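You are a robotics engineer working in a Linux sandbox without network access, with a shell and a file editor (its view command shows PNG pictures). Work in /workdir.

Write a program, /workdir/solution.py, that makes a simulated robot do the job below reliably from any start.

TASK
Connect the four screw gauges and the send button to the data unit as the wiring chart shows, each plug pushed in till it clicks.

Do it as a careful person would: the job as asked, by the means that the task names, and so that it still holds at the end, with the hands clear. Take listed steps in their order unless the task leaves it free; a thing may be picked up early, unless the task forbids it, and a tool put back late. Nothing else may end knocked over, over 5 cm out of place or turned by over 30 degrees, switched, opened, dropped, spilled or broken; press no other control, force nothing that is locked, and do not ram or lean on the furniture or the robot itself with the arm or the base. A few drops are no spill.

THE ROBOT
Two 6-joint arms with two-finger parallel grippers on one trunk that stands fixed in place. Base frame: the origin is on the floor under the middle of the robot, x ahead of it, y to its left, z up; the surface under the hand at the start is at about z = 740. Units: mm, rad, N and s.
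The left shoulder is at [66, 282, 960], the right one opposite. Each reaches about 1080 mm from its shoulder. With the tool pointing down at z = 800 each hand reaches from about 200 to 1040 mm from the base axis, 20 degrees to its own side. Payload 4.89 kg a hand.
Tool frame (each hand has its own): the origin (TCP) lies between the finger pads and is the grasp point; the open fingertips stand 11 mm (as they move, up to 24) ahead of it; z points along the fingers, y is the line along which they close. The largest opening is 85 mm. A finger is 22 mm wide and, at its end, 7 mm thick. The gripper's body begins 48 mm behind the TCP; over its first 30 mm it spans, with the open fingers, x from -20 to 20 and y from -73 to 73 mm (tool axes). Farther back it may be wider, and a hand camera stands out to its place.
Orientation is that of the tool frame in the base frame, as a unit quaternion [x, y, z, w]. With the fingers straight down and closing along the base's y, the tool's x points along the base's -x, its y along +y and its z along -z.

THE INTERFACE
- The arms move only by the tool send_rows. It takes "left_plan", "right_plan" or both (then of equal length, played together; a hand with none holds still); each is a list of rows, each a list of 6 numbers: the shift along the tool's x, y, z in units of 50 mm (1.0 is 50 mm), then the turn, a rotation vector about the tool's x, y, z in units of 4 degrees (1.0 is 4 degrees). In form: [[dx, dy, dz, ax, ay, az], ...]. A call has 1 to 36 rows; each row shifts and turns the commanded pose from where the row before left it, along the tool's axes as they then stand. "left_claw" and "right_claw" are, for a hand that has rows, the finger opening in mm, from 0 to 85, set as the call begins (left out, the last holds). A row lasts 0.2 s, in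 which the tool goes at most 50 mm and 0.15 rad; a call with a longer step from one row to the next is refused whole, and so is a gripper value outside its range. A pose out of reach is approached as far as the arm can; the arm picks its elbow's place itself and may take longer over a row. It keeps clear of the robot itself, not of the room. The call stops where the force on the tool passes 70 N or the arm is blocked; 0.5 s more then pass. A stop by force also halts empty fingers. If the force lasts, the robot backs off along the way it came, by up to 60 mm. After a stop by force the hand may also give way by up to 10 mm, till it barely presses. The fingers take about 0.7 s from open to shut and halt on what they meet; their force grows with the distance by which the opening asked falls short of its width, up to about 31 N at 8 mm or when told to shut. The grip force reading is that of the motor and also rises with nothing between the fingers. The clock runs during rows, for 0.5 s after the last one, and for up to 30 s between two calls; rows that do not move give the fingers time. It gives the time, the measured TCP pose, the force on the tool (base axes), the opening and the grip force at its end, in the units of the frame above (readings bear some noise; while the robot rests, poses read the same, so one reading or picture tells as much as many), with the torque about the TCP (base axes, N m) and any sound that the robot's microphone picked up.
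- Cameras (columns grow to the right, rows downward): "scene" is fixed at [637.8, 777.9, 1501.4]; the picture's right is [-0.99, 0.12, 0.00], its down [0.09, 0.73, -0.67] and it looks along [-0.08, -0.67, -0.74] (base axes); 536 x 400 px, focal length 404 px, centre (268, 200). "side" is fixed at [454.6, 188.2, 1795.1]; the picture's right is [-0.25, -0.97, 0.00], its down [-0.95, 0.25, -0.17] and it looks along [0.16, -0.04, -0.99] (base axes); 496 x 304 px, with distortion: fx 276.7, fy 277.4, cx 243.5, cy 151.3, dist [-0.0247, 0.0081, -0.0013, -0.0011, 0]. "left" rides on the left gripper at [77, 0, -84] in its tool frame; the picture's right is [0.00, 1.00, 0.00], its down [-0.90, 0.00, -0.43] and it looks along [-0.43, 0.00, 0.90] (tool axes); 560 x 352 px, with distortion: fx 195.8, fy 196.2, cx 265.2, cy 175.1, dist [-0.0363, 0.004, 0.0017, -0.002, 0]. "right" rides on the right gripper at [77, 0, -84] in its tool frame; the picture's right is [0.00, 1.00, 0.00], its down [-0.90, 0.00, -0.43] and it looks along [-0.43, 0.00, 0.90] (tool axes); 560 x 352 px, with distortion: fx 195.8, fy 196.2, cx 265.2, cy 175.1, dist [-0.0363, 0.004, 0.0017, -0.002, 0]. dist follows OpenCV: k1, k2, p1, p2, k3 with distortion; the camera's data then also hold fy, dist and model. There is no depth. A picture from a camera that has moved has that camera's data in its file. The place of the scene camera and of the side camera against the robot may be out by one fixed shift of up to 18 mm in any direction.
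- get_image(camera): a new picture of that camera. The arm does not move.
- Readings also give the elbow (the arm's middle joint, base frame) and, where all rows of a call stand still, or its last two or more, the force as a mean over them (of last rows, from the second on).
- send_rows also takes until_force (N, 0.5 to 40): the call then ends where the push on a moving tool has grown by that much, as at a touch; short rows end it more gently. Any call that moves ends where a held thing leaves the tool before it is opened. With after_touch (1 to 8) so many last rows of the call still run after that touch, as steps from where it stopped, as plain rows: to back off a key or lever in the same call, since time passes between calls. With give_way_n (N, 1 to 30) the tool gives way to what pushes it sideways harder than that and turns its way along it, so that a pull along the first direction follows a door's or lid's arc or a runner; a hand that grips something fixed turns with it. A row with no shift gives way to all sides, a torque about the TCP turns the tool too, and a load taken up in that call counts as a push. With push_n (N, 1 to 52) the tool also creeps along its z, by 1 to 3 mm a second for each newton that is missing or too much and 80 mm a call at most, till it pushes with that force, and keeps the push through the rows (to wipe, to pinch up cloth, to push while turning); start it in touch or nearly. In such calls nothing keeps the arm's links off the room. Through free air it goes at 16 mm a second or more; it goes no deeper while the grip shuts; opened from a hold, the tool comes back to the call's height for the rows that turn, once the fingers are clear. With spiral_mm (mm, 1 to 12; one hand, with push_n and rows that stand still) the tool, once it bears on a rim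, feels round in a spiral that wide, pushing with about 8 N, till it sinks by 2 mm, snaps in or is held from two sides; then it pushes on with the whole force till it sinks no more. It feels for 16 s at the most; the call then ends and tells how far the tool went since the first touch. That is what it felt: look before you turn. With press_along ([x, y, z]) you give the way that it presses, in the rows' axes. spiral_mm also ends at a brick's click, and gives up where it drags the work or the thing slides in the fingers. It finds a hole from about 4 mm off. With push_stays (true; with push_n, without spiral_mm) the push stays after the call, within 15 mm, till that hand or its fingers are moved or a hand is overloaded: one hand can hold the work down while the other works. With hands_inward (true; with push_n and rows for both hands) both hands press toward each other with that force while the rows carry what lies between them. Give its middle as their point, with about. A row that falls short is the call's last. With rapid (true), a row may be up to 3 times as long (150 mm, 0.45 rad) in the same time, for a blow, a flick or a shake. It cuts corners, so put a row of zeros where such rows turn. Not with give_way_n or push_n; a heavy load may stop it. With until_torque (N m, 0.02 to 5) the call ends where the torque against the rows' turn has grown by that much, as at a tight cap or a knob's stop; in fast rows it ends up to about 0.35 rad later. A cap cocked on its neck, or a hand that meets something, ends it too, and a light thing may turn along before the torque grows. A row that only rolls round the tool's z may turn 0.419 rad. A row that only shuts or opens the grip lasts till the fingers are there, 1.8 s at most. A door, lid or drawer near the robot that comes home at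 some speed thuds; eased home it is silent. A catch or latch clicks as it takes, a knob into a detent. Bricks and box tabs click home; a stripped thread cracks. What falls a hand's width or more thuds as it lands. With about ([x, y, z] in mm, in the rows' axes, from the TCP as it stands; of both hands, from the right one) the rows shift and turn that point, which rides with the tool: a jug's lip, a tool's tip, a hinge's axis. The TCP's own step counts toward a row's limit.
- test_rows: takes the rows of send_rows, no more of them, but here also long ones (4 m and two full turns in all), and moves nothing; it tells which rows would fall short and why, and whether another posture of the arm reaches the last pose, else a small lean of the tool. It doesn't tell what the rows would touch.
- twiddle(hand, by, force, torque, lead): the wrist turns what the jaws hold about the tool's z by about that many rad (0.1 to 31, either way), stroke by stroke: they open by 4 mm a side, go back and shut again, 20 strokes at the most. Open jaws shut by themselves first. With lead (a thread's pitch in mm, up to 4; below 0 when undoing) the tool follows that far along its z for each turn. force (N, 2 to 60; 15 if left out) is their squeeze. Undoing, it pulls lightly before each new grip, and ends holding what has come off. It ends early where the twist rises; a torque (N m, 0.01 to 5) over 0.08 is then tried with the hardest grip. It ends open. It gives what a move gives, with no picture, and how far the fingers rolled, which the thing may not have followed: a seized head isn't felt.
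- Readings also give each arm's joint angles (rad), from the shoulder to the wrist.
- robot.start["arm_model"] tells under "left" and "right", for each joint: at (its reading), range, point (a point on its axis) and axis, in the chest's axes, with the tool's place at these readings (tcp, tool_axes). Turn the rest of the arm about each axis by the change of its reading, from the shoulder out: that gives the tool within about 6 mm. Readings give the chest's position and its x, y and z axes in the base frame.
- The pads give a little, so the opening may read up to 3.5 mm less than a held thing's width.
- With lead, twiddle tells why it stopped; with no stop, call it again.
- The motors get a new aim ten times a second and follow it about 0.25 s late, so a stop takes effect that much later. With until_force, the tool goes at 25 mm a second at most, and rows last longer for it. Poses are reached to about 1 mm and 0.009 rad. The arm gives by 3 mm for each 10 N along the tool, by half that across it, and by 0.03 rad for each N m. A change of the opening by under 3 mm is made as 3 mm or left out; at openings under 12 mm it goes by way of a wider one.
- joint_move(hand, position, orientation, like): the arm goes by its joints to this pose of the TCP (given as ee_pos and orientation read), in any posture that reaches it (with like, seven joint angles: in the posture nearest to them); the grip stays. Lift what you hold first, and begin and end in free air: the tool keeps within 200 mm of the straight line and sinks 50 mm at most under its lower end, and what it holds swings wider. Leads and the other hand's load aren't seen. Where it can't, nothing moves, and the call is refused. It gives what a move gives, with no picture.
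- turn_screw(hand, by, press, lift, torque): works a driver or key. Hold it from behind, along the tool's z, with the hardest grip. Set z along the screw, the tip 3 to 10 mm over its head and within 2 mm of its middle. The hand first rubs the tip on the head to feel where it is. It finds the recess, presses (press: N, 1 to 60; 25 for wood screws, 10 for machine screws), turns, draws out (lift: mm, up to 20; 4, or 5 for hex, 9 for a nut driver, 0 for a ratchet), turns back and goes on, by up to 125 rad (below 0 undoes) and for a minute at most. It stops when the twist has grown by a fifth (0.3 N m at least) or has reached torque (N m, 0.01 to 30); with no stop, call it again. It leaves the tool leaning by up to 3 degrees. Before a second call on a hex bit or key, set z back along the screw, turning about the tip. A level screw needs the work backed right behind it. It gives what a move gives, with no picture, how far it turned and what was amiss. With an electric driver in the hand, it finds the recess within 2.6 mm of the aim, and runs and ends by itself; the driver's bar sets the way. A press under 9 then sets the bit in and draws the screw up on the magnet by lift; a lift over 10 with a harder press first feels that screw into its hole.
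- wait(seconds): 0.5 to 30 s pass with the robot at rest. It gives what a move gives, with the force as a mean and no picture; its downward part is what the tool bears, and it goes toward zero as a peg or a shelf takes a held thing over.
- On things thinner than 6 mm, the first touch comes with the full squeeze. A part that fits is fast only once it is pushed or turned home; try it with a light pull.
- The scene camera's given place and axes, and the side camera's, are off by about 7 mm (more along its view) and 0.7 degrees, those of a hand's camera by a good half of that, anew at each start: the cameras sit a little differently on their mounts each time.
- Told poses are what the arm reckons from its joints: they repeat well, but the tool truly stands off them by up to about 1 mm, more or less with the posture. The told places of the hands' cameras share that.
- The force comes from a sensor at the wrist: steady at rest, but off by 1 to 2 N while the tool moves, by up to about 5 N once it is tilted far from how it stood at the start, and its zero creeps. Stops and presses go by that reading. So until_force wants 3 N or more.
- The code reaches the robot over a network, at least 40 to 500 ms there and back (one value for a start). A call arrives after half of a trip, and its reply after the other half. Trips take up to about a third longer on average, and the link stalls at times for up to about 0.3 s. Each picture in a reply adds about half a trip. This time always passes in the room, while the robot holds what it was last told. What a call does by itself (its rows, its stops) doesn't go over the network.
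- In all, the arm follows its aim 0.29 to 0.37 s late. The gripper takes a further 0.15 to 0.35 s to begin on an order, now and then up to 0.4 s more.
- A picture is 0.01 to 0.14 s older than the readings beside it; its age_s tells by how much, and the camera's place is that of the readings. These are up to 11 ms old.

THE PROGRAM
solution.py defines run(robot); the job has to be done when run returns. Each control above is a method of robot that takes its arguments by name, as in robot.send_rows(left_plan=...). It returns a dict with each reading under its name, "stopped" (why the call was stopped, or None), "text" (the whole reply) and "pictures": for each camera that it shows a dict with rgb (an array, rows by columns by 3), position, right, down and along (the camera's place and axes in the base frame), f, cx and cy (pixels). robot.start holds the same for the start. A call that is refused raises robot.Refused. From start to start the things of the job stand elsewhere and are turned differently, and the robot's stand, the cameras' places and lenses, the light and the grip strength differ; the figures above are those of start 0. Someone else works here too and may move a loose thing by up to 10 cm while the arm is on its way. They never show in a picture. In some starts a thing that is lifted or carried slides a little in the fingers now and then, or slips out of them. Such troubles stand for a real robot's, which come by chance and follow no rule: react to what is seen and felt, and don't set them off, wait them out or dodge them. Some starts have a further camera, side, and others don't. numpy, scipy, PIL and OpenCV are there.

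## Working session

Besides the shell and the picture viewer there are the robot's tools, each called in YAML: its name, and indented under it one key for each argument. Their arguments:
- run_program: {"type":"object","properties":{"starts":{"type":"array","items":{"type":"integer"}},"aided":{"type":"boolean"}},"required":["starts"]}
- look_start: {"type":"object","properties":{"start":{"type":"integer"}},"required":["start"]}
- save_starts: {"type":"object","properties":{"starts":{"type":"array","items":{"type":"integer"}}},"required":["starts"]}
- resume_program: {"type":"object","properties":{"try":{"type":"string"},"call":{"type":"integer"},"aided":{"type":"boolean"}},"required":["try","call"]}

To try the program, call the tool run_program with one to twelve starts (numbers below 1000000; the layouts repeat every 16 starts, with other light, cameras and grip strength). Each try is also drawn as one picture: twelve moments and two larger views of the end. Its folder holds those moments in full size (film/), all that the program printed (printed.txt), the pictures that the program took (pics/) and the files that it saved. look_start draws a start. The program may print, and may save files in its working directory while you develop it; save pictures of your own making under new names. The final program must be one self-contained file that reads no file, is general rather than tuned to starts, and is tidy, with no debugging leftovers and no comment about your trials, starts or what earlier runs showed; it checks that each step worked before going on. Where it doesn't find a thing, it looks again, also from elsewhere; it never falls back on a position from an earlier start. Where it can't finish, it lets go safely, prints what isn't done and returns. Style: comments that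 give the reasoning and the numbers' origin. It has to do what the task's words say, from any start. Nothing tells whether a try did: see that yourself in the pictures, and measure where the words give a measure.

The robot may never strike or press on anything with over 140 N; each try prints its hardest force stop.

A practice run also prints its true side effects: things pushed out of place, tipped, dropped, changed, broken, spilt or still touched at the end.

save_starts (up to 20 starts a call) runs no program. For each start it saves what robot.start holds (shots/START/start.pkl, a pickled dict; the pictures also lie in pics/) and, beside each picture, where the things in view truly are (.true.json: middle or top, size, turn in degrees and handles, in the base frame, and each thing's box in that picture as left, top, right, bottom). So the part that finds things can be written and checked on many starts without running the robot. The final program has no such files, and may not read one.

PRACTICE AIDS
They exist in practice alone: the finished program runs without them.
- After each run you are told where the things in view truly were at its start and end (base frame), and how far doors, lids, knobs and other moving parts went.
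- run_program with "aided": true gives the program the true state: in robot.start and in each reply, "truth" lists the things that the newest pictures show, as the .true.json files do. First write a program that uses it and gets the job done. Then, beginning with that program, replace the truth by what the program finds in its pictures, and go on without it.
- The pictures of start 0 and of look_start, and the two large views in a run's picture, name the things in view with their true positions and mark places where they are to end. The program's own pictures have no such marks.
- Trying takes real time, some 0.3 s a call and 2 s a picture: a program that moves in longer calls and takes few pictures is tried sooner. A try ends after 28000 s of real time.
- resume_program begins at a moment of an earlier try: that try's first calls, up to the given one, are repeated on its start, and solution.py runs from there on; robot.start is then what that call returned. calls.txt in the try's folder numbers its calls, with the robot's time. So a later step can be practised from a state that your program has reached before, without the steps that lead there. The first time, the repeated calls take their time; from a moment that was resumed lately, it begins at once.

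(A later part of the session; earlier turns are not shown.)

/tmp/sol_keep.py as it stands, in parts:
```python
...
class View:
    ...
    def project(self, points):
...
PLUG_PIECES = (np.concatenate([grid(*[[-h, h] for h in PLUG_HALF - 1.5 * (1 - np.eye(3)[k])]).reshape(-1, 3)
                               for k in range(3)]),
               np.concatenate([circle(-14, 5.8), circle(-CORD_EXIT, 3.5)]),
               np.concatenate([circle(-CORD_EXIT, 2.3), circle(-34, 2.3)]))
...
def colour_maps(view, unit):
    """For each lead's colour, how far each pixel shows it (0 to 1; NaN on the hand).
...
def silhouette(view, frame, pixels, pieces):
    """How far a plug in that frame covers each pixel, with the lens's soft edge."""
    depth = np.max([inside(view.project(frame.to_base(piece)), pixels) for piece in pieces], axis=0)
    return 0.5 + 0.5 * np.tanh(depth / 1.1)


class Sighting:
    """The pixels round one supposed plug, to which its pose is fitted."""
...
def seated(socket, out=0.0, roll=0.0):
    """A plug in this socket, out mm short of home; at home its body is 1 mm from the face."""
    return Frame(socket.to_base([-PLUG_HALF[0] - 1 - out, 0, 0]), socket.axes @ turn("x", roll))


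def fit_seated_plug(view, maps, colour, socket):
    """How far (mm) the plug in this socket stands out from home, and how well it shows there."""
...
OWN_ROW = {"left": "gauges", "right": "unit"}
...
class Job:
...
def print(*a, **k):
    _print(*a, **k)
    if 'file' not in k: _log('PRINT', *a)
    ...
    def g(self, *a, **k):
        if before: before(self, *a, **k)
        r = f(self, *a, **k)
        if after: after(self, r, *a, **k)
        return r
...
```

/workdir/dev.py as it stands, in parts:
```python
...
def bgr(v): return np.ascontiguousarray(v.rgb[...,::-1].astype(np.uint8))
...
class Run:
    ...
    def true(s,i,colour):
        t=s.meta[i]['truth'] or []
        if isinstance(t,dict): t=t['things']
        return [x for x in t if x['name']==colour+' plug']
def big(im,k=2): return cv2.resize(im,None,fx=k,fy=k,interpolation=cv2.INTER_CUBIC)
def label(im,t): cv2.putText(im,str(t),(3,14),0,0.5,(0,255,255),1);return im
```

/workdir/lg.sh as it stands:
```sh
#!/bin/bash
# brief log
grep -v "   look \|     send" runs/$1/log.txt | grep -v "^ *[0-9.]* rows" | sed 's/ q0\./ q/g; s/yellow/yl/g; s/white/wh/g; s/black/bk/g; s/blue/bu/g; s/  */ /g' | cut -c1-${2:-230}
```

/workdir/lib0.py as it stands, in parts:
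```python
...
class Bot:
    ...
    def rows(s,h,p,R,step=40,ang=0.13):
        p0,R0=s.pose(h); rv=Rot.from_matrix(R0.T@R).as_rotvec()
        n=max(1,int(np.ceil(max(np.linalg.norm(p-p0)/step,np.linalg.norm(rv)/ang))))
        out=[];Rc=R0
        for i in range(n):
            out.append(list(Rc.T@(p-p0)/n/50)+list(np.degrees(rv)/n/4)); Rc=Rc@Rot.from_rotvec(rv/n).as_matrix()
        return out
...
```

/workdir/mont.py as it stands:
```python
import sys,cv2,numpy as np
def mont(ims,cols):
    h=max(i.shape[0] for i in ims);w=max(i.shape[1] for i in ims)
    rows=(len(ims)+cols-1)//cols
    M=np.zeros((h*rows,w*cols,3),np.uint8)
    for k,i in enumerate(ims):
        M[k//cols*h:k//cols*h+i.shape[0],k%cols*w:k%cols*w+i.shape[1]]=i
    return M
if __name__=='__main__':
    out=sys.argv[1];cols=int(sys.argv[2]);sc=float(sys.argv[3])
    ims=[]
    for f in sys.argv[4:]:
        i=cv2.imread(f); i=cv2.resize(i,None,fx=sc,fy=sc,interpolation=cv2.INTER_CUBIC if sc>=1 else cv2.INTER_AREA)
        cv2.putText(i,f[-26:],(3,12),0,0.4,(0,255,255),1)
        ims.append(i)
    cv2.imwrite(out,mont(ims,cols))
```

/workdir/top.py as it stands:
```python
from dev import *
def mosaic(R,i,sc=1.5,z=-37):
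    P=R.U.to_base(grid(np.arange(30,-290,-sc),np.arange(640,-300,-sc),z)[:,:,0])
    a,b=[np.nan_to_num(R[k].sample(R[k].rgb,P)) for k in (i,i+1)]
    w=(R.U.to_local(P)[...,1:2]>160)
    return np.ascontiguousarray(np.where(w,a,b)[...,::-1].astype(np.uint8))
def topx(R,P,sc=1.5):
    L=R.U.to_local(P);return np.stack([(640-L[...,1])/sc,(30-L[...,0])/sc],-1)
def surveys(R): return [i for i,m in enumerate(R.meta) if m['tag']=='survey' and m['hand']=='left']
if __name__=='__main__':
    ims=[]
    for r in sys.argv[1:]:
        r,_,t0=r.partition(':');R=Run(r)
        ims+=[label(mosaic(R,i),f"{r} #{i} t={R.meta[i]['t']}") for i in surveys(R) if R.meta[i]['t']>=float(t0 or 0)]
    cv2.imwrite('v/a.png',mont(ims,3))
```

```bash
cd /workdir && awk '($1>412 && $1<440) || ($1>584 && $1<647) || ($1>705 && $1<870)' runs/021_start54/log.txt | grep -v SURVEY | sed 's/  */ /g; s/stopped in row/stop/; s/(right hand): the force on the tool//; s/send right//' | cut -c1-150; python3 - <<'E'
from top import *
R=Run('021_start54')
idx=[i for i,m in enumerate(R.meta) if (412<m['t']<440 or 590<m['t']<640 or 706<m['t']<860) and m['tag']!='survey']
def cr(i): return label(big(bgr(R[i])[110:290,175:355],3),f"{i} {R.meta[i]['t']} {R.meta[i]['tag']}")
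cv2.imwrite('v/a.png',mont([cr(i) for i in idx],4))
E
```

```text
 412.6 look 45 left survey
 412.6 look 46 right survey
 412.6 order 0.5 bluu:0.0 blau:0.2 blug:0.0 whiu:0.0 yelg:0.0 yelu:0.0
 412.6 CONNECT blue(-51,-48,-32 q0.83) unit 3 (20, 0.0, -3.0, 0.0)
 419.4 look 47 right hover
 419.4 close blue(-50,-49,-31 q0.80) err [ 2. 1.4 -2.7] tilt 90
 421.5  2 {} [743.8 -93.3 790.1] F [0.5 0.6 0.7] w 24.8 g 0.0 
 424.9  12 {'until_force': 4} [750.9 -97.5 767.6] F [0.7 0.4 0.8] w 24.8 g 0.1 
 426.9  3 {'right_claw': 0} [750.9 -97.4 767.8] F [0.5 0.3 1. ] w 22.3 g 36.8 
 428.9  3 {'right_claw': 25.0} [750.9 -97.4 767.8] F [0.8 0.4 0.7] w 24.8 g 0.1 
 430.5  3 {'until_force': 4} [749.6 -96.7 772.3] F [ 1.2 0.3 -0.1] w 24.8 g 0.1 
 432.5  3 {'right_claw': 0} [749.7 -96.7 772.3] F [ 1. 0.5 -0.1] w 22.3 g 36.5 
 434.2  3 {'right_claw': 25.0} [749.7 -96.7 772.3] F [ 1. 0.3 -0.2] w 25.2 g 0.0 
 436.0  3 {'right_claw': 31.2} [749.7 -96.7 772.3] F [ 1.1 0.5 -0.1] w 31.1 g 0.1 
 437.8  4 {} [732.1 -85.9 828.3] F [ 0.8 0. -0.2] w 31.1 g 0.1 
 437.8 PRINT Trying again, as the fingers did not close on the blue plug alone.
 439.9 look 48 left survey
 439.9 look 49 right survey
 439.9 order 0.3 bluu:0.0 blau:0.0 blug:0.0 whiu:0.0 yelg:0.0 yelu:0.0
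 439.9 CONNECT blue(-50,-47,-32 q0.82) unit 3 (20, 5, -3.0, 0.0)
 584.3 look 63 left survey
 584.3 look 64 right survey
 584.3 order 0.4 bluu:0.1 yelu:0.2 yelg:0.0
 584.3 CONNECT yellow(-223,21,-92 q0.93) unit 0 (20, 0.0, -3.0, 0.0)
 590.5 look 65 right hover
 590.5 close yellow(-223,22,-91 q0.94) err [1.1 4. 0.3] tilt 90
 592.7  2 {} [586.7 -13.6 790.2] F [ 0.5 0. -0.7] w 25.2 g 0.0 
 596.2  12 {'until_force': 4} [588.3 -21.7 767.3] F [ 0.4 0.3 -0.1] w 25.2 g 0.0 
 598.2  3 {'right_claw': 0} [588.3 -21.7 767.5] F [0.1 0.2 0.2] w 16.0 g 36.9 
 606.4  36 {'until_force': 6.0} [695.2 24.4 833.6] F [-0.1 -0.3 -0.3] w 16.0 g 36.7 
 609.3  10 {'until_force': 6.0} [744.1 34.7 833.8] F [-0.6 -0.3 0.6] w 16.0 g 37.2 
 609.3 look 66 right held
 609.3 held err [-3.6 -1.4 -0.4] tilt 90
 612.5  8 {'until_force': 6.0} [767. 36. 804.] F [0.2 0.1 1. ] w 16.0 g 37.1 
 615.6  10 {'push_n': 20.0} [773. 35.8 804. ] F [-21.9 -4.9 4.1] w 16.0 g 36.8 
 617.0  2 {} [771.4 35.6 801.4] F [-21.3 -4. 3.9] w 16.0 g 37.1 
 618.9  4 {'push_n': 20.0} [771.4 35.6 801.4] F [-21.7 -4.1 4.1] w 16.0 g 36.4 
 620.5  3 {} [774.8 35.8 806.6] F [-20.7 -4.5 4.5] w 16.0 g 37.0 
 622.3  4 {'push_n': 20.0} [774.8 35.8 806.6] F [-19.5 -4.2 3.3] w 16.0 g 36.0 
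 624.0  3 {} [770.3 35.6 798.7] F [-20.2 -4.7 2.9] w 16.0 g 36.5 
 625.9  4 {'push_n': 20.0} [770.3 35.6 798.8] F [-18.5 -4.6 2.2] w 16.0 g 36.7 
 627.6  4 {} [776.2 35.4 808.7] F [-18.6 -4. 5.1] w 16.0 g 36.6 
 629.4  4 {'push_n': 20.0} [776.2 35.3 808.7] F [-19.4 -3.7 5. ] w 16.0 g 37.5 
 631.3  4 {} [770.8 33.8 797.1] F [-6. -6.3 -1.8] w 16.0 g 36.2 
 633.1  4 {'push_n': 20.0} [771.8 33.6 797. ] F [-19.2 -9. 4.8] w 16.0 g 36.9 
 635.1  5 {} [783. 33.5 810.9] F [-12.4 -9.2 3.9] w 16.0 g 36.9 
 636.8  4 {'push_n': 20.0} [783.1 33.4 811. ] F [-19.6 -9.1 5.5] w 16.0 g 37.1 
 638.8  5 {} [776.3 33.2 795.2] F [-12.4 -9. 4.5] w 16.0 g 36.4 HEARD snap 
 640.4  3 {'push_n': 20.0} [776.2 33.3 795.3] F [-20.8 -9.8 5. ] w 16.0 g 36.7 
 642.8  3 {'right_claw': 25.0} [776.8 33.3 794.6] F [0.6 0.3 2.2] w 24.8 g 0.1 
 644.6  4 {} [747.1 35.2 843.5] F [0.6 0.4 0.6] w 24.8 g 0.0 
 646.8 look 67 left survey
 646.8 look 68 right survey
 646.8 order 0.3 bluu:0.2 yelg:0.2
 646.8 PUSH AGAIN yellow plug into socket 1 from the left of the unit 2.032509217798582
 705.3 look 73 left survey
 705.3 look 74 right survey
 705.3 order 0.2 bluu:0.2
 705.3 CONNECT blue(-46,-46,-29 q0.83) unit 3 (20, 10, -3.0, 0.0)
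 709.6 look 75 right hover
 709.6 close blue(-45,-48,-30 q0.82) err [ 1.9 0.8 -2.7] tilt 90
 711.7  2 {} [743.9 -98.4 793. ] F [0.3 0.2 0.9] w 24.5 g 0.0 
 715.1  12 {'until_force': 4} [753.3 -98.7 770.9] F [-0.1 0.3 1.4] w 24.5 g 0.0 
 717.3  3 {'right_claw': 0} [753.3 -98.7 771. ] F [0. 0.4 1.3] w 22.3 g 36.9 
 719.1  3 {'right_claw': 25.0} [753.4 -98.7 771. ] F [-0.1 0.4 1.1] w 24.8 g 0.0 
 720.7  3 {'until_force': 4} [751.3 -99.2 774.2] F [0.5 0.4 0.8] w 24.8 g 0.2 
 722.9  3 {'right_claw': 0} [751.4 -98.9 777.5] F [1.3 0.3 4.8] w 17.3 g 36.2 
 727.8  19 {'until_force': 12.0} [741.6 -97.1 840.7] F [-0.2 0.1 0.4] w 17.3 g 36.3 
 727.8 look 76 right held
 727.8 held err [-0.8 -2.6 -0.6] tilt 90
 731.0  8 {'until_force': 6.0} [765. -97.4 813.7] F [-0.3 0.2 0.5] w 17.3 g 36.8 
 734.0  10 {'push_n': 20.0} [774.5 -96.8 813.4] F [-19.5 -0.2 3.6] w 16.7 g 36.5 
 735.4  2 {} [772.3 -97. 810.7] F [-19.9 -0.1 3.3] w 16.7 g 36.3 
 737.2  4 {'push_n': 20.0} [772.3 -96.9 810.7] F [-19.6 -0.3 2.9] w 16.7 g 36.8 
 738.8  3 {} [777.7 -96.1 817.4] F [-19.6 0.1 3.9] w 16.7 g 37.0 
 740.6  4 {'push_n': 20.0} [777.8 -96.1 817.4] F [-20.3 0.2 4.2] w 16.7 g 36.9 
 742.2  3 {} [771.6 -95.8 809.7] F [-17.9 1.7 4.1] w 16.7 g 36.9 
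 744.0  4 {'push_n': 20.0} [771.7 -95.8 809.2] F [-18.6 2.1 3.5] w 16.7 g 37.3 
 745.7  4 {} [781.2 -95.6 818.9] F [-17.8 2.8 4.3] w 16.4 g 37.1 
 747.5  4 {'push_n': 20.0} [782.1 -95.8 820.1] F [-17.4 3.2 5.1] w 16.4 g 36.8 
 749.3  4 {} [774.9 -95.2 807.9] F [-10.5 4. 4.3] w 16.4 g 37.4 
 751.2  4 {'push_n': 20.0} [780.4 -96.2 806.7] F [-7.1 1.1 2.9] w 16.0 g 37.0 
 753.2  5 {} [794.2 -97.5 820.6] F [ 0. 0.3 -0.9] w 16.0 g 36.7 
 755.0  4 {'push_n': 20.0} [796.4 -96.8 820.4] F [-22. -1.9 2.9] w 16.0 g 37.0 
 757.1  5 {} [786.7 -97.6 804.2] F [-7.5 1.1 3.4] w 16.0 g 36.8 
 758.8  4 {'push_n': 20.0} [786.9 -97.5 804.2] F [-18.2 0.6 4.2] w 16.0 g 37.2 
 760.8  5 {} [778.3 -97.8 802.9] F [ 0.9 -0.1 1.2] w 16.0 g 36.4 
 762.7  5 {} [764.8 -96.9 813.4] F [ 0.4 -0.2 0.6] w 16.0 g 37.0 
 782.9  3 {'push_n': 20.0, 'spiral_mm': 7} [791.4 -91.7 820.5] F [-4.7 5.5 -3.9] w 16.0 g 36.8 ['the right tool went since the first touch: [-0.1, 4.9
 785.9  10 {'push_n': 20.0} [791.8 -91.7 820.7] F [-18.9 4.5 -0.8] w 16.0 g 37.3 
 787.3  2 {} [790.5 -92. 819.4] F [-20. 3.8 0.7] w 16.0 g 36.5 
 789.0  4 {'push_n': 20.0} [790.5 -92. 819.3] F [-19.7 3.7 0.5] w 16.0 g 36.2 
 790.4  2 {} [793.1 -91.9 822. ] F [-22.4 4.6 -2.4] w 16.0 g 36.5 
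 792.2  4 {'push_n': 20.0} [793.1 -91.9 822. ] F [-21.7 4.4 -2.5] w 16.0 g 37.3 
 793.8  3 {} [788.9 -92.1 817.9] F [-16.4 3.8 3. ] w 16.0 g 37.1 
 795.5  4 {'push_n': 20.0} [789. -92.1 818. ] F [-19.4 4.6 2.7] w 16.0 g 37.1 
 797.4  4 {} [794.7 -91.7 823.7] F [-25.4 5. -3.6] w 16.0 g 37.0 
 799.2  4 {'push_n': 20.0} [794.5 -91.7 823.6] F [-18.8 4.8 -4.6] w 16.0 g 37.0 
 800.9  4 {} [787.8 -92.4 816.6] F [-12.6 5.7 4.4] w 16.0 g 36.6 
 802.8  4 {'push_n': 20.0} [787.9 -92.3 816.6] F [-20.4 3.7 5.9] w 16.0 g 36.9 
 804.8  5 {} [796.6 -91.9 824.9] F [-26. 3.9 -4.9] w 16.0 g 37.0 
 806.5  4 {'push_n': 20.0} [796.5 -91.9 824.8] F [-20.3 3.8 -6.4] w 16.0 g 36.9 
 808.5  5 {} [786.7 -92.1 813.5] F [-10.5 2.3 4.9] w 16.0 g 36.9 
 810.3  4 {'push_n': 20.0} [786.8 -92. 813.5] F [-19.6 1.1 6.3] w 16.0 g 36.7 
 812.7  7 {} [768.2 -94.2 811.4] F [ 1.1 -0.3 1.7] w 16.0 g 36.7 
 812.7 PUT DOWN
 814.9  6 {'until_force': 6.0} [745.8 -94.5 816.1] F [1. 0.5 0.6] w 16.0 g 36.7 
 817.5  13 {'until_force': 4} [746. -94.6 797.4] F [0.1 0.7 1.9] w 16.0 g 36.9 stop 9  changed by as much as was asked; the commanded pose now l 
 819.3  3 {'right_claw': 25.0} [746. -94.6 797.4] F [0.1 0.8 1.4] w 24.8 g 0.0 
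 821.2  5 {} [725.2 -94.9 853.8] F [ 0.6 0.5 -0.1] w 24.8 g 0.0 
 821.2 PRINT Trying again, as the blue plug did not click.
 823.5 look 77 left survey
 823.5 look 78 right survey
 823.5 order 0.0 bluu:0.0
 823.5 CONNECT blue(-64,-62,-15 q0.81) unit 3 (20, 0.0, -3.0, 0.0)
 827.5 look 79 right hover
 827.5 close blue(-62,-62,-13 q0.83) err [ 1.4 2.1 -2.7] tilt 90
 829.7  2 {} [ 729.1 -111.5 790.6] F [0.9 0.4 0.6] w 25.2 g 0.1 
 833.3  13 {'until_force': 4} [ 737.4 -112.8 767.9] F [0.4 0.2 0.7] w 25.2 g 0.1 
 835.4  3 {'right_claw': 0} [ 738.4 -112.6 767.9] F [0.5 0.1 0.3] w 16.0 g 36.5 
 840.8  21 {'until_force': 15.0} [745.1 -96.8 833.8] F [0.4 0.3 0.7] w 16.0 g 36.9 
 840.8 look 80 right held
 840.8 held err [ 0.5 -0.5 -2.8] tilt 92
 844.2  8 {'until_force': 6.0} [768.3 -96. 804.7] F [0.6 0.3 0.2] w 16.0 g 36.8 
 847.2  10 {'push_n': 20.0} [777.5 -96.3 804.3] F [-19.9 -0.7 3.5] w 16.0 g 36.9 
 848.6  2 {} [776.4 -96.4 802.1] F [-19.9 -3. 2.7] w 16.0 g 36.7 
 850.4  4 {'push_n': 20.0} [776.4 -96.4 802.1] F [-19.7 -2.9 2.7] w 16.0 g 36.7 
 851.8  2 {} [778.8 -96.5 806. ] F [-21.4 0. 2.9] w 16.0 g 36.2 
 853.5  4 {'push_n': 20.0} [778.8 -96.6 806. ] F [-19.4 0.4 1.9] w 16.0 g 37.1 
 855.1  3 {} [778. -98.7 797.1] F [-10.9 -5.9 -2.4] w 16.0 g 37.3 
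 856.9  4 {'push_n': 20.0} [778.5 -98.8 797.5] F [-17.6 -6.9 -1.2] w 16.0 g 36.7 
 858.8  4 {} [787.4 -99.1 805.4] F [-8.2 -4. -4.1] w 16.0 g 37.2 
 860.5  4 {'push_n': 20.0} [787.6 -99.1 805.6] F [-18. -6.6 -1.9] w 16.0 g 37.0 
 862.3  4 {} [782.3 -98.8 796.2] F [-13.4 -5.7 0.1] w 16.0 g 36.9 HEARD snap 
 863.9  3 {'push_n': 20.0} [782.3 -98.7 796.2] F [-20. -7.6 1.3] w 16.0 g 36.5 
 866.0  3 {'right_claw': 25.0} [782.1 -98.9 796.3] F [0.7 0.2 1.3] w 24.8 g 0.1 
 867.8  4 {} [757.4 -96.8 848.4] F [0.7 0.1 0.9] w 24.8 g 0.1 
 869.8 look 81 left survey
 869.8 look 82 right survey
 869.8 order 0.0 
 869.8 PUSH AGAIN blue plug into socket 4 from the left of the unit 1.99052434524116
```

View /workdir/v/a.png

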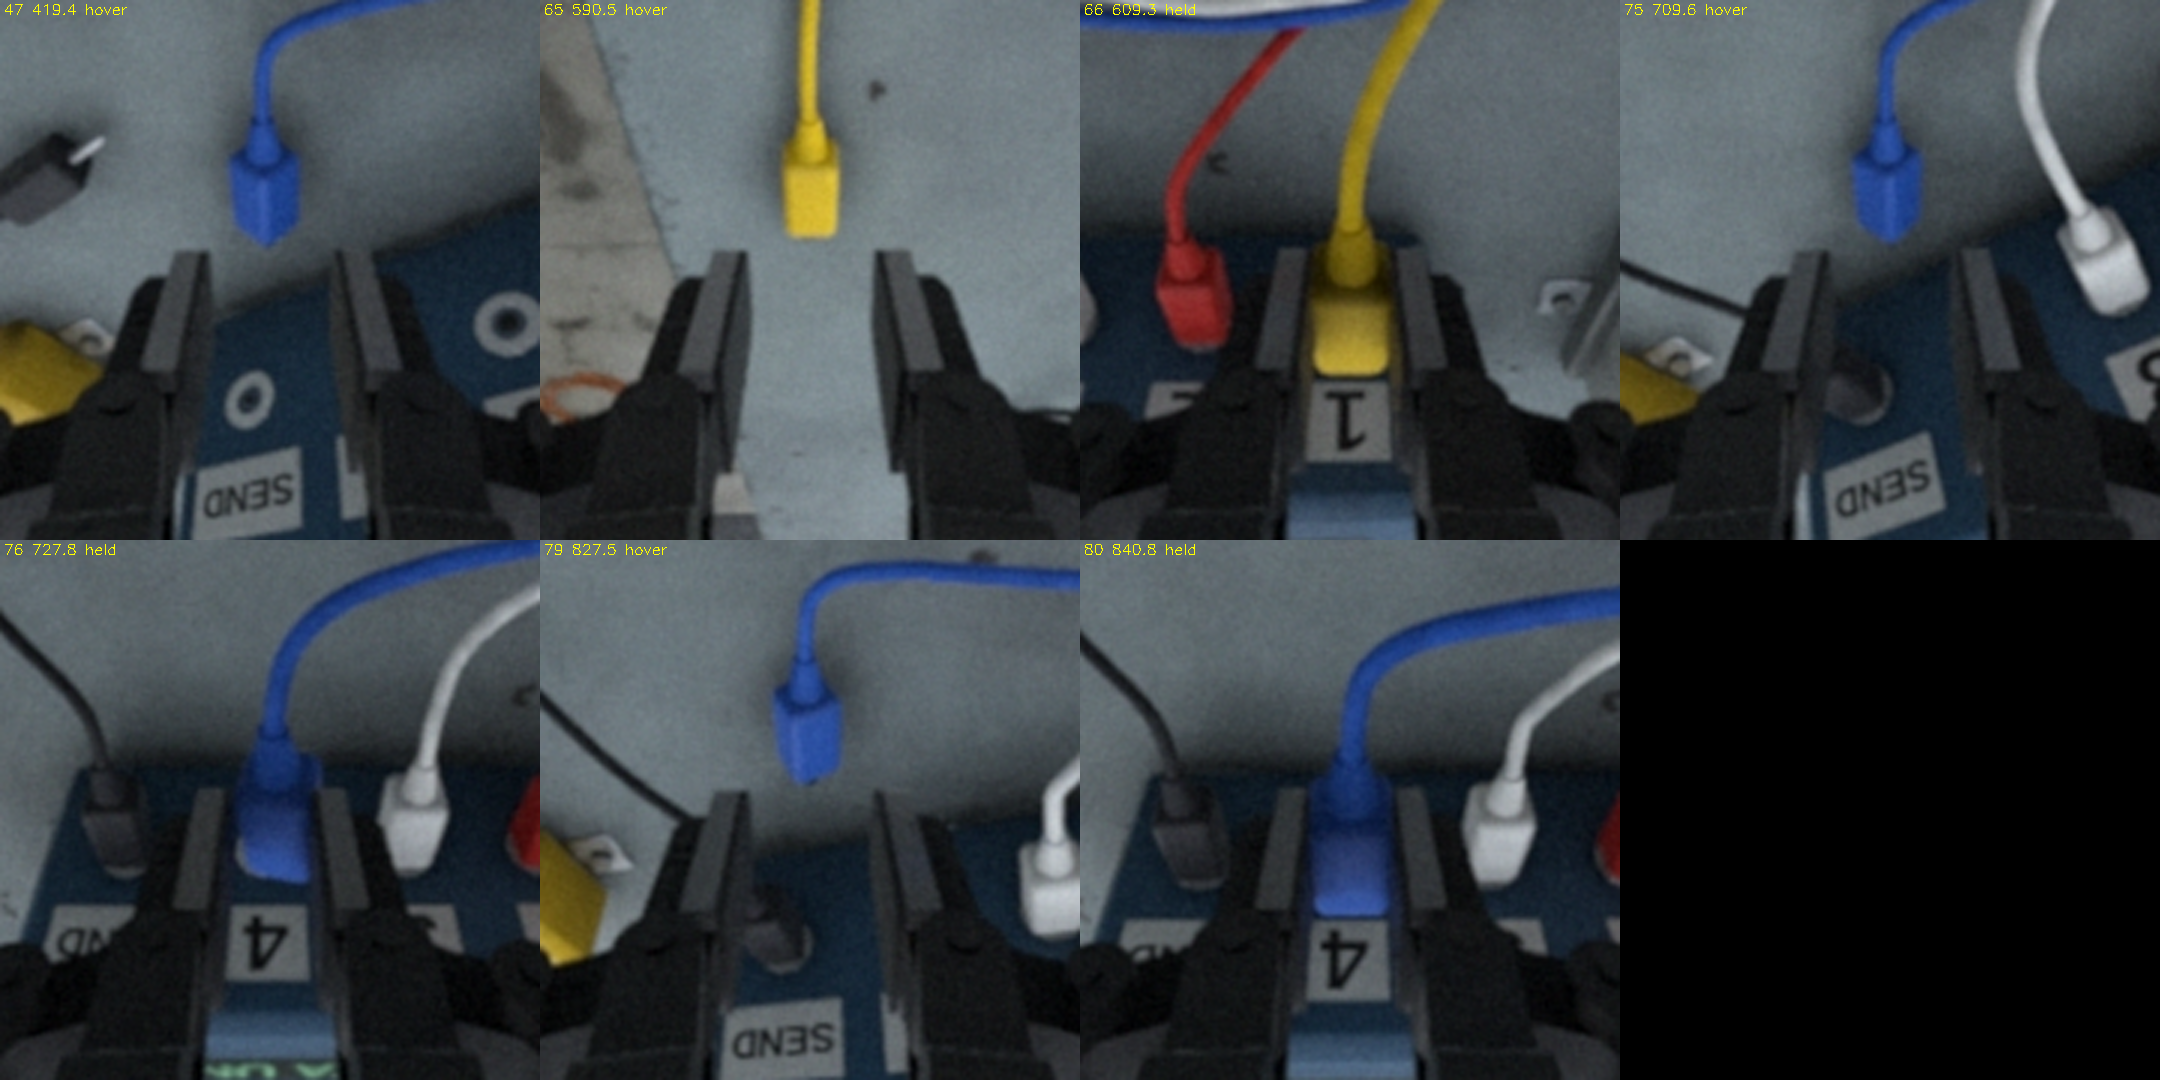

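```bash
cd /workdir && cat > t_rows.py <<'E'
from dev import *
for f in sorted(sum([glob.glob(f'runs/{r}_start*/views.pkl') for r in sys.argv[1:]],[])):
    R=Run(f.split('/')[1]);U,G=R.rows['unit'],R.rows['gauges']
    def err(o,y0): return o-[round((o[0]-9)/50)*50+9,round((o[1]-y0)/50)*50+y0,785]
    V=[R[i] for i,m in enumerate(R.meta) if m['tag']=='prep']
    print(f[5:-10],'U',err(U.origin,45).round(1),round(U.yaw,2),'G',err(G.origin,25).round(1),round(G.yaw,2),*[np.r_[m[:3],np.degrees(m[3:])].round(1) for m in R.d['mount'].values()],len(V))
E
python3 t_rows.py 015 016 021
```

```text
015_start16 U [ 1.6 -0.6  0.1] -0.03 G [2.2 0.1 0.7] 0.11 [-3.3  0.5  1.8 -0.1  0.6 -0.1] [-0.4  1.2 -4.8  0.3 -0.3 -0.2] 18
015_start21 U [ 2.  -0.7  0.3] -0.03 G [2.  1.  1.1] 0.2 [-0.7 -1.  -0.3 -0.1  0.4 -0.1] [-0.3  2.5  2.4  0.1  0.2  0. ] 18
015_start23 U [ 1.6  0.8 -0.1] 0.01 G [1.  1.2 0.6] 0.15 [ 3.1  3.1 -4.1 -0.5  0.   0.6] [ 2.7 -1.   1.  -0.5 -0.   0.1] 18
015_start25 U [ 1.  -0.9 -0.2] -0.03 G [ 1.1 -0.3  0.1] -0.01 [-4.4 -1.8 -0.8  0.1  0.1  0.2] [-4.  -1.   9.5 -0.5  0.  -0.2] 18
015_start28 U [1.1 0.8 0.5] 0.13 G [-0.5  0.4  0.7] 0.23 [ 0.9  1.5 -1.8 -0.2 -0.   0.4] [ 1.   2.6 -0.4 -0.2  0.1  0. ] 18
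015_start31 U [1.  0.3 0.3] -0.24 G [0.2 0.1 0.4] -0.1 [-5.4  2.6  4.  -0.3  0.2  0.5] [-1.1  2.2 -2.8  0.2  0.3  0.3] 18
016_start32 U [0.2 0.9 0.1] 0.03 G [0.1 0.6 0.5] 0.08 [ 1.8 -2.7 -5.  -0.5 -0.   0.1] [ 0.4  0.2  6.2  0.2 -0.   0. ] 18
016_start37 U [ 0.4 -1.4 -0.6] -0.16 G [ 1.2 -0.6  0.3] -0.02 [ 0.3 -3.   1.1 -0.1  0.  -0.3] [-1.7 -2.9  8.2  0.2  0.1  0. ] 18
016_start39 U [2.2 0.1 1.1] 0.18 G [1.6 0.2 1. ] -0.02 [ 3.6 -2.4 -9.2 -0.4  0.   0. ] [-3.5  2.4  2.6  0.   0.3 -0.3] 18
016_start41 U [2.1 0.2 0.2] 0.07 G [1.  1.1 0.3] -0.01 [ 0.9  1.9 -0.9  0.1  0.3  0.3] [-0.2 -0.6 -3.2 -0.5  0.2  0. ] 18
016_start44 U [ 0.2  0.6 -0.6] -0.22 G [-0.7  0.2  0.3] -0.02 [ 0.6  1.1 -5.7 -0.4 -0.  -0.3] [-5.6 -1.1  7.5 -0.2  0.1  0.3] 18
016_start47 U [ 1.3 -0.2  0.5] 0.04 G [ 2.  -0.2 -0. ] 0.21 [ 3.3 -1.4 -3.  -0.   0.2  0.2] [ 1.2 -2.8 -1.9 -0.3  0.3 -0.3] 18
021_start49 U [ 2.2 -0.2  0. ] 0.03 G [ 1.2 -0.1  0.8] 0.02 [ 3.3 -1.9 -4.   0.2  0.3  0.3] [ 3.1 -3.1 -0.  -0.4  0.2  0.4] 18
021_start50 U [ 1.4  0.  -0.2] -0.07 G [0.8 1.1 0.7] 0.05 [ 1.4 -4.4  2.6  0.7  0.3  0.1] [-0.4 -0.5 -0.4 -0.4  0.1 -0. ] 19
021_start51 U [1.2 0.8 0.1] -0.04 G [0.1 0.6 0.4] -0.13 [ 4.8 -1.6  7.9 -0.2 -0.  -0.1] [-3.  -5.2 -6.2 -0.1  0.   0. ] 18
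021_start52 U [1.7 1.1 0.6] 0.1 G [1.  0.8 0.5] 0.11 [ 3.   5.9 -1.6  0.1  0.3  0.2] [-0.9 -3.7 11.8 -0.4  0.5 -0.4] 18
021_start54 U [ 0.6  1.7 -0.2] 0.11 G [0.1 1.  0.8] 0.13 [ 3.4  0.4 -6.  -0.3  0.1  0. ] [ 1.2  2.8  7.4 -0.4 -0.3  0.2] 18
021_start56 U [1.3 0.6 0.2] 0.06 G [0.9 1.8 1.1] 0.09 [ 0.9  4.9 -0.1 -0.4 -0.5 -0.4] [-0.4  1.1  1.1 -0.1  0.3  0.1] 18
021_start58 U [-0.3 -0.5 -0.2] -0.12 G [ 0.3 -1.6  1.6] -0.05 [ 2.2  1.2 -0.9  0.1 -0.1  0.3] [2.9 1.  2.3 0.4 0.3 0. ] 18
021_start59 U [ 1.8 -1.3  1. ] 0.0 G [ 2.  -0.5  1. ] -0.24 [-0.3 -0.9 -1.6 -0.3  0.4  0. ] [ 0.  -5.3 -6.3  0.3 -0.1  0.1] 18
021_start61 U [ 0.6 -1.   0.7] 0.1 G [ 0.9 -0.7  0.3] 0.23 [-1.1  0.5 -0.8 -0.2  0.5  0.5] [-0.7 -0.   1.5 -0.3 -0.2 -0.7] 18
021_start62 U [ 0.6  0.2 -0.1] -0.11 G [ 0.4 -0.1  0.7] -0.13 [ 5.2  0.4 -2.6 -0.2  0.1  0.4] [-2.1 -0.2  4.1  0.1  0.  -0.1] 18
```

```bash
cd /workdir && cat > ins.py <<'E'
"""per insertion: lateral error of the tool at 'before' against the true socket, number of pushes to the snap"""
import re,sys,glob,numpy as np
np.set_printoptions(precision=1,suppress=True,linewidth=200)
A=[]
for f in sorted(sum([glob.glob(f'runs/{r}_start*/log.txt') for r in sys.argv[1:]],[])):
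    L=open(f).read().split('\n')
    for i,l in enumerate(L):
        if 'CONNECT' in l: con=re.sub(' +',' ',l.strip())
        m=re.search(r'held err \[(.*)\] tilt (\d+)',l)
        if not m: continue
        pos=lambda l: np.array(re.search(r'\} \[(.*?)\]',l)[1].split(),float)
        F=lambda l: np.array(re.search(r'F \[(.*?)\]',l)[1].split(),float)
        b=pos(L[i+1]);n=0;k=i+1
        while 'send' in L[k] and 'snap' not in L[k]: n+='push_n' in L[k];k+=1
        n+='push_n' in L[k]
        ok='snap' in L[k]
        e=pos(L[k+1]) if ok else b*np.nan
        A.append([b[1]-e[1],b[2]-e[2],n,F(L[k+1])[1] if ok else 0])
        if n>1: print(f[5:-8],con[:62],'held',m[1],m[2],'before-end',(b-e)[1:],'F',F(L[i+2]),'n',n,ok)
A=np.array(A);g=A[:,2]==1;print(len(A),g.sum(),A[g].mean(0),A[g].std(0),np.abs(A[g]).max(0))
E
python3 ins.py 015 016 021; ./lg.sh 021_start52 250 | grep -A2 "AGAIN" | grep -o "PUSH AGAIN.*\|whig:[^ ]*"
```

```text
016_start32 73.9 CONNECT white(-68,-122,-91 q0.90) unit 2 (20, 5, -2.0) held  0.3  1.  -2.3 80 before-end [-0.3  2.3] F [-20.   -2.9   6. ] n 3 True
016_start44 102.4 CONNECT white(-74,416,93 q0.85) gauges 3 (20, 0.0, -2.0) held  3.9 -0.2 -2.5 81 before-end [nan nan] F [-19.2  -1.3   4.7] n 3 False
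016_start44 333.6 CONNECT blue(-186,-87,-94 q0.91) unit 3 (20, 0.0, -2.0) held -2.4 -0.9 -0.4 90 before-end [ 2.  -2.9] F [-19.4  -1.4   3.1] n 9 True
021_start54 466.6 CONNECT black(-90,-104,94 q0.84) unit 4 (20, 0.0, -3.0,  held -4.2  0.5 -0.2 94 before-end [ 0.1 -1.5] F [-18.6  -2.3   1.6] n 2 True
021_start54 584.3 CONNECT yellow(-223,21,-92 q0.93) unit 0 (20, 0.0, -3.0, held -3.6 -1.4 -0.4 90 before-end [2.7 8.7] F [-21.9  -4.9   4.1] n 7 True
021_start54 705.3 CONNECT blue(-46,-46,-29 q0.83) unit 3 (20, 10, -3.0, 0. held -0.8 -2.6 -0.6 90 before-end [nan nan] F [-19.5  -0.2   3.6] n 17 False
021_start54 823.5 CONNECT blue(-64,-62,-15 q0.81) unit 3 (20, 0.0, -3.0, 0 held  0.5 -0.5 -2.8 92 before-end [2.7 8.5] F [-19.9  -0.7   3.5] n 5 True
021_start56 38.7 CONNECT white(-102,410,76 q0.83) gauges 3 (20, 0.0, -3.0, held 1.9 0.8 1.8 96 before-end [ 0.9 -0.4] F [-20.   -0.6  -0.8] n 2 True
021_start59 168.4 CONNECT black(-111,-92,95 q0.81) unit 4 (20, 0.0, -3.0,  held -5.6 -0.7  0.9 90 before-end [-1.1 -2.1] F [-18.3  -0.3   1.5] n 2 True
021_start62 81.7 CONNECT white(-44,59,-72 q0.86) unit 2 (20, 10, -3.0, 0.0 held -0.4  1.3  2.3 90 before-end [-1.4 -6.4] F [-19.9  -1.    2.8] n 9 True
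196 186 [ 0.2 -0.2  1.  -1.8] [0.8 0.7 0.  2.8] [2.  2.8 1.  8.4]
PUSH AGAIN wh plug into socket 4 from the left of the gauges 4.543166780746866
whig:-4.6/0!
PUSH AGAIN wh plug into socket 4 from the left of the gauges 4.301357108267707
whig:-4.9/0!
PUSH AGAIN wh plug into socket 4 from the left of the gauges 4.136577796736074
whig:-5.1/0!
```

```bash
cd /workdir && ./lg.sh 021_start52 300 | awk '/CONNECT wh.*gauges/{f=1} f' | sed 's/SURVEY.*||/S/; s/redg[^ ]* //; s/blug[^ ]* //; s/yelg[^ ]* //; s/[a-z]*u:[^ ]*//g' | grep -v order | head -40; grep -A22 "PUSH AGAIN" runs/021_start52/log.txt | head -24 | sed 's/  */ /g' | cut -c1-140; python3 - <<'E'
from top import *
R=Run('021_start52')
l=[l for l in R.links if l.colour=='white' and l.row=='gauges'][0]
S=surveys(R);ims=[]
for i in S:
    v=R[i];u=v.project(seated(l.socket).origin).astype(int)
    T=[t['centre'] for t in R.true(i,'white') if t['centre'][1]>50]
    ims.append(label(big(bgr(v)[u[1]-40:u[1]+25,u[0]-30:u[0]+30],4),f"{R.meta[i]['t']:.0f} {T[0] if T else ''}"))
cv2.imwrite('v/a.png',mont(ims,8))
E
```

```text
 69.1 CONNECT wh(-120,331,78 q86) gauges 3 (20, 0.0, -3.0, 0.0)
 75.8 close wh(-119,333,78 q89) err [1.4 1.5 0.5] tilt 90
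 90.3 held err [ 1.9 -0.7 0.7] tilt 90
 103.1 S whig:4.5/91! 
 103.1 PUSH AGAIN wh plug into socket 4 from the left of the gauges 4.543166780746866
 137.7 PUT DOWN
 147.4 S whig:-4.6/0! 
 147.4 CONNECT bu(-57,-113,-88 q87) unit 3 (20, 10, -3.0, 0.0)
 154.3 close bu(-58,-114,-90 q90) err [1. 1.4 0.5] tilt 90
 167.0 held err [-1.6 -0.4 1.4] tilt 91
 179.7 S whig:-5.0/0!  
 179.7 CONNECT bk(-104,-110,88 q80) unit 4 (20, 0.0, -3.0, 0.0)
 186.4 close bk(-104,-115,87 q77) err [ 0.7 -3.6 0.5] tilt 90
 200.2 held err [-3.4 0.5 -0.2] tilt 91
 212.3 S whig:-5.1/0!   
 212.3 CONNECT bu(-60,414,87 q88) gauges 1 (20, -5, -3.0, 0.0)
 218.4 close bu(-61,414,87 q92) err [0.1 0.1 0.5] tilt 90
 231.2 held err [ 1.1 -0.2 0.6] tilt 90
 243.4 S whig:-5.1/0!   
 243.4 CONNECT red(-155,386,89 q88) gauges 0 (20, 0.0, -3.0, 0.0)
 249.6 close red(-155,386,89 q93) err [ 0.2 -0.2 0.5] tilt 90
 266.0 held err [ 0.6 -0.2 0.8] tilt 90
 278.6 S whig:-4.8/0!   
 278.6 CONNECT red(-171,5,-88 q89) unit 1 (20, 0.0, -3.0, 0.0)
 284.8 close red(-171,6,-88 q93) err [0.8 2.9 0.5] tilt 90
 299.4 held err [-1.7 0.9 0.4] tilt 90
 311.8 S whig:-4.5/0!    
 311.8 CONNECT yl(-217,300,86 q92) gauges 2 (20, 0.0, -3.0, 0.0)
 317.2 close yl(-217,301,86 q89) err [0. 0.1 0.5] tilt 90
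 334.7 held err [-0.4 -0.4 0.2] tilt 90
 347.3 S whig:-5.5/0!    
 347.3 CONNECT yl(-233,11,-109 q92) unit 0 (20, 0.0, -3.0, 0.0)
 353.4 close yl(-233,11,-109 q94) err [1.7 1.9 0.5] tilt 90
 371.2 held err [-1.8 -0.2 0.9] tilt 90
 383.9 S whig:-5.2/0!     
 383.9 CONNECT wh(-74,264,40 q85) gauges 3 (20, 0.0, -3.0, 0.0)
 387.7 close wh(-74,265,41 q90) err [1.6 0.7 0.5] tilt 90
 399.7 held err [1.5 0.1 0.6] tilt 90
 412.4 S whig:4.3/90!     
 412.4 PUSH AGAIN wh plug into socket 4 from the left of the gauges 4.301357108267707
 103.1 PUSH AGAIN white plug into socket 4 from the left of the gauges 4.543166780746866
 112.9 send left 21 {'until_force': 4} [780.9 121. 804.7] F [-0.3 -0.7 1.1] w 28.8 g 0.0 
 114.9 send left 3 {'left_claw': 0} [780.7 120.1 804.5] F [-0.8 -3.2 0.7] w 16.0 g 28.8 
 117.7 send left 10 {'push_n': 20.0} [781.1 119.9 804.8] F [-19.6 -0.9 3.4] w 16.0 g 29.3 
 118.9 send left 2 {} [779.6 119.9 802.7] F [-19.9 -2.1 4.1] w 16.0 g 28.8 
 120.5 send left 4 {'push_n': 20.0} [779.6 119.9 802.7] F [-20.1 -1.7 4.3] w 16.0 g 29.0 
 121.7 send left 2 {} [782.5 119.9 805.4] F [-21. -1.4 2.2] w 16.0 g 28.5 
 123.3 send left 4 {'push_n': 20.0} [782.5 120. 805.4] F [-19.6 -2.2 1.6] w 16.0 g 28.7 
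 124.7 send left 3 {} [778.6 119.5 799.9] F [-19.2 -1.5 2.7] w 16.0 g 28.8 
 126.3 send left 4 {'push_n': 20.0} [778.5 119.5 799.8] F [-19.4 -1.1 3. ] w 16.0 g 28.8 
 127.7 send left 3 {} [784.6 119.8 807. ] F [-19.6 -2. 0.8] w 16.0 g 28.1 
 129.3 send left 4 {'push_n': 20.0} [784.6 119.8 807. ] F [-22.9 -1.3 2. ] w 16.0 g 28.8 
 130.9 send left 4 {} [778.7 119.6 797.8] F [-20. -2. 3.9] w 16.0 g 29.0 
 132.5 send left 4 {'push_n': 20.0} [778.6 119.6 797.7] F [-19.8 -1.9 3.9] w 16.0 g 28.7 
 133.7 send left 2 {} [777.4 119.8 795.5] F [-20.5 -3. 5.4] w 16.0 g 28.6 
 135.3 send left 4 {'push_n': 20.0} [777.3 119.8 795.5] F [-20.4 -2.7 5.5] w 16.0 g 28.8 
 137.7 send left 8 {} [753.5 121. 794.1] F [-0.6 -0.9 0.6] w 16.0 g 29.1 HEARD pop 
 137.7 PUT DOWN
 139.2 send left 3 {'until_force': 6.0} [759. 121.6 797.6] F [-1.1 -0.5 0.4] w 16.0 g 29.2 
 142.0 send left 10 {'until_force': 4} [758.5 121.3 770.1] F [-0.4 0.2 3.5] w 16.0 g 28.4 
 143.8 send left 3 {'left_claw': 25.0} [758.4 121.4 769.7] F [-0.2 0.8 2.9] w 24.8 g 0.1 
 145.4 send left 4 {} [737.5 121. 825.2] F [-0.1 -0.7 0.8] w 24.8 g 0.1 
 147.4 look 28 left survey
--
```

View /workdir/v/a.png

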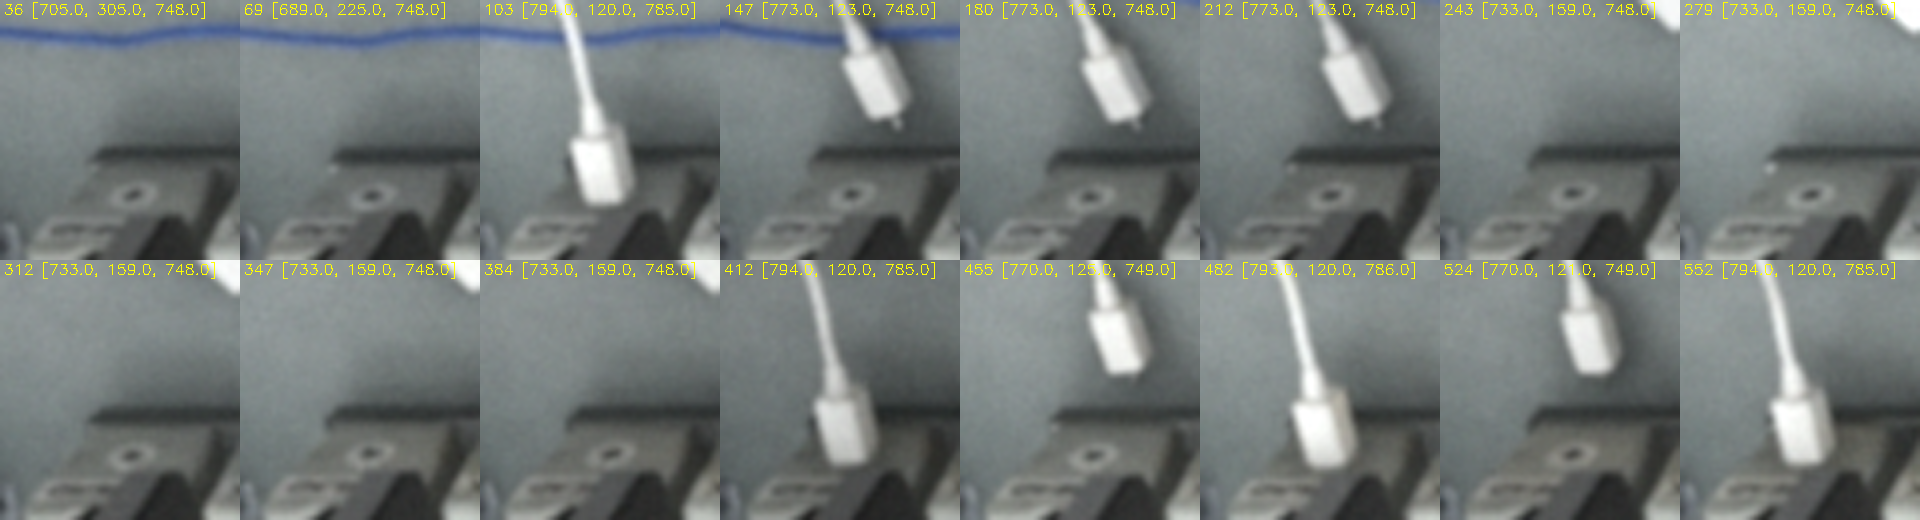

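```bash
cd /workdir && cat > t_seat.py <<'E'
from dev import *
import collections
plain=lambda self,frame: silhouette(self.view, frame, self.pixels, PLUG_PIECES)
orig=Sighting.expected
for f in sorted(sum([glob.glob(f'runs/{r}_start*/views.pkl') for r in sys.argv[1:]],[])):
    R=Run(f.split('/')[1]);out=collections.defaultdict(list)
    idx=[i for i,m in enumerate(R.meta) if m['tag']=='survey'][-8:]
    for i in idx:
        m=R.meta[i];v=R[i];maps=colour_maps(v,R.U)
        for l,h in zip(R.links,m['home']):
            if h and l.row==OWN_ROW[m['hand']] and l.colour in('white','black'):
                for k,e in enumerate((orig,plain)):
                    if l.colour=='black' and k: continue
                    Sighting.expected=e
                    out[l.colour[0]+l.row[0]+'op'[k]].append(fit_seated_plug(v,maps,l.colour,l.socket))
    print(f[5:-10],' '.join('%s %.1f..%.1f/%.0f'%(k,np.min(v,0)[0],np.max(v,0)[0],100*np.min(v,0)[1]) for k,v in sorted(out.items())))
E
python3 t_seat.py 016 021
```

```text
016_start32 buo -5.8..-4.9/66 wgo 0.7..1.2/88 wgp 0.9..1.3/76 wuo 1.1..1.6/87 wup 0.7..1.1/81
016_start37 buo -0.4..0.2/63 wgo -0.2..0.5/88 wgp 0.2..0.7/78 wuo -0.1..0.6/84 wup -0.6..-0.0/80
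016_start39 buo -2.3..-1.7/69 wgo -0.4..-0.1/87 wgp 0.1..0.2/72 wuo 0.6..0.9/86 wup 0.3..0.7/79
016_start41 buo -6.2..-5.7/65 wgo 0.8..2.4/88 wgp 0.9..2.1/72 wuo 0.7..1.3/87 wup 0.5..1.1/80
016_start44 buo -5.5..-3.6/65 wgo -0.2..0.5/87 wgp 0.0..0.7/72 wuo 0.6..1.1/87 wup 0.1..0.7/81
016_start47 buo 0.6..1.3/69 wgo 0.3..1.1/88 wgp 0.2..0.9/81 wuo 0.5..1.5/86 wup 0.4..1.2/80
021_start49 buo -1.8..-0.7/68 wgo 0.0..0.5/86 wgp -0.6..0.4/73 wuo 0.0..0.6/86 wup -0.4..0.3/82
021_start50 buo -4.3..-2.0/65 wgo 0.1..1.0/88 wgp 0.2..0.9/78 wuo 0.2..0.9/85 wup -0.1..0.7/80
021_start51 buo -5.1..-2.0/64 wgo 0.1..0.4/86 wgp 0.4..0.8/71 wuo 0.9..1.4/86 wup 0.3..1.0/81
021_start52 buo -1.5..-0.3/67 wgo 3.5..4.1/88 wgp 2.2..2.3/77 wuo -0.3..0.1/85 wup -0.6..-0.2/78
021_start54 buo -5.0..-2.8/68 wgo -0.1..0.8/88 wgp 0.0..0.7/78 wuo 0.0..0.3/87 wup -0.6..-0.1/82
021_start56 buo -5.9..-5.4/64 wgo 1.7..2.5/89 wgp -0.2..1.3/76 wuo 0.1..0.6/86 wup -0.3..0.4/81
021_start58 buo -3.2..-0.6/67 wgo 0.1..0.8/86 wgp -0.3..0.6/74 wuo -0.2..0.9/86 wup -0.5..0.5/81
021_start59 buo -2.6..-0.8/65 wgo -0.1..0.3/87 wgp 0.3..0.7/74 wuo 0.4..0.7/85 wup -0.0..0.3/80
021_start61 buo -1.6..-0.8/66 wgo 0.4..0.8/89 wgp 0.5..0.8/77 wuo 0.4..0.6/86 wup -0.0..0.3/79
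021_start62 buo -1.7..-0.8/66 wgo -0.1..0.5/87 wgp -0.3..0.7/74 wuo 0.6..0.9/86 wup 0.2..0.6/79
```

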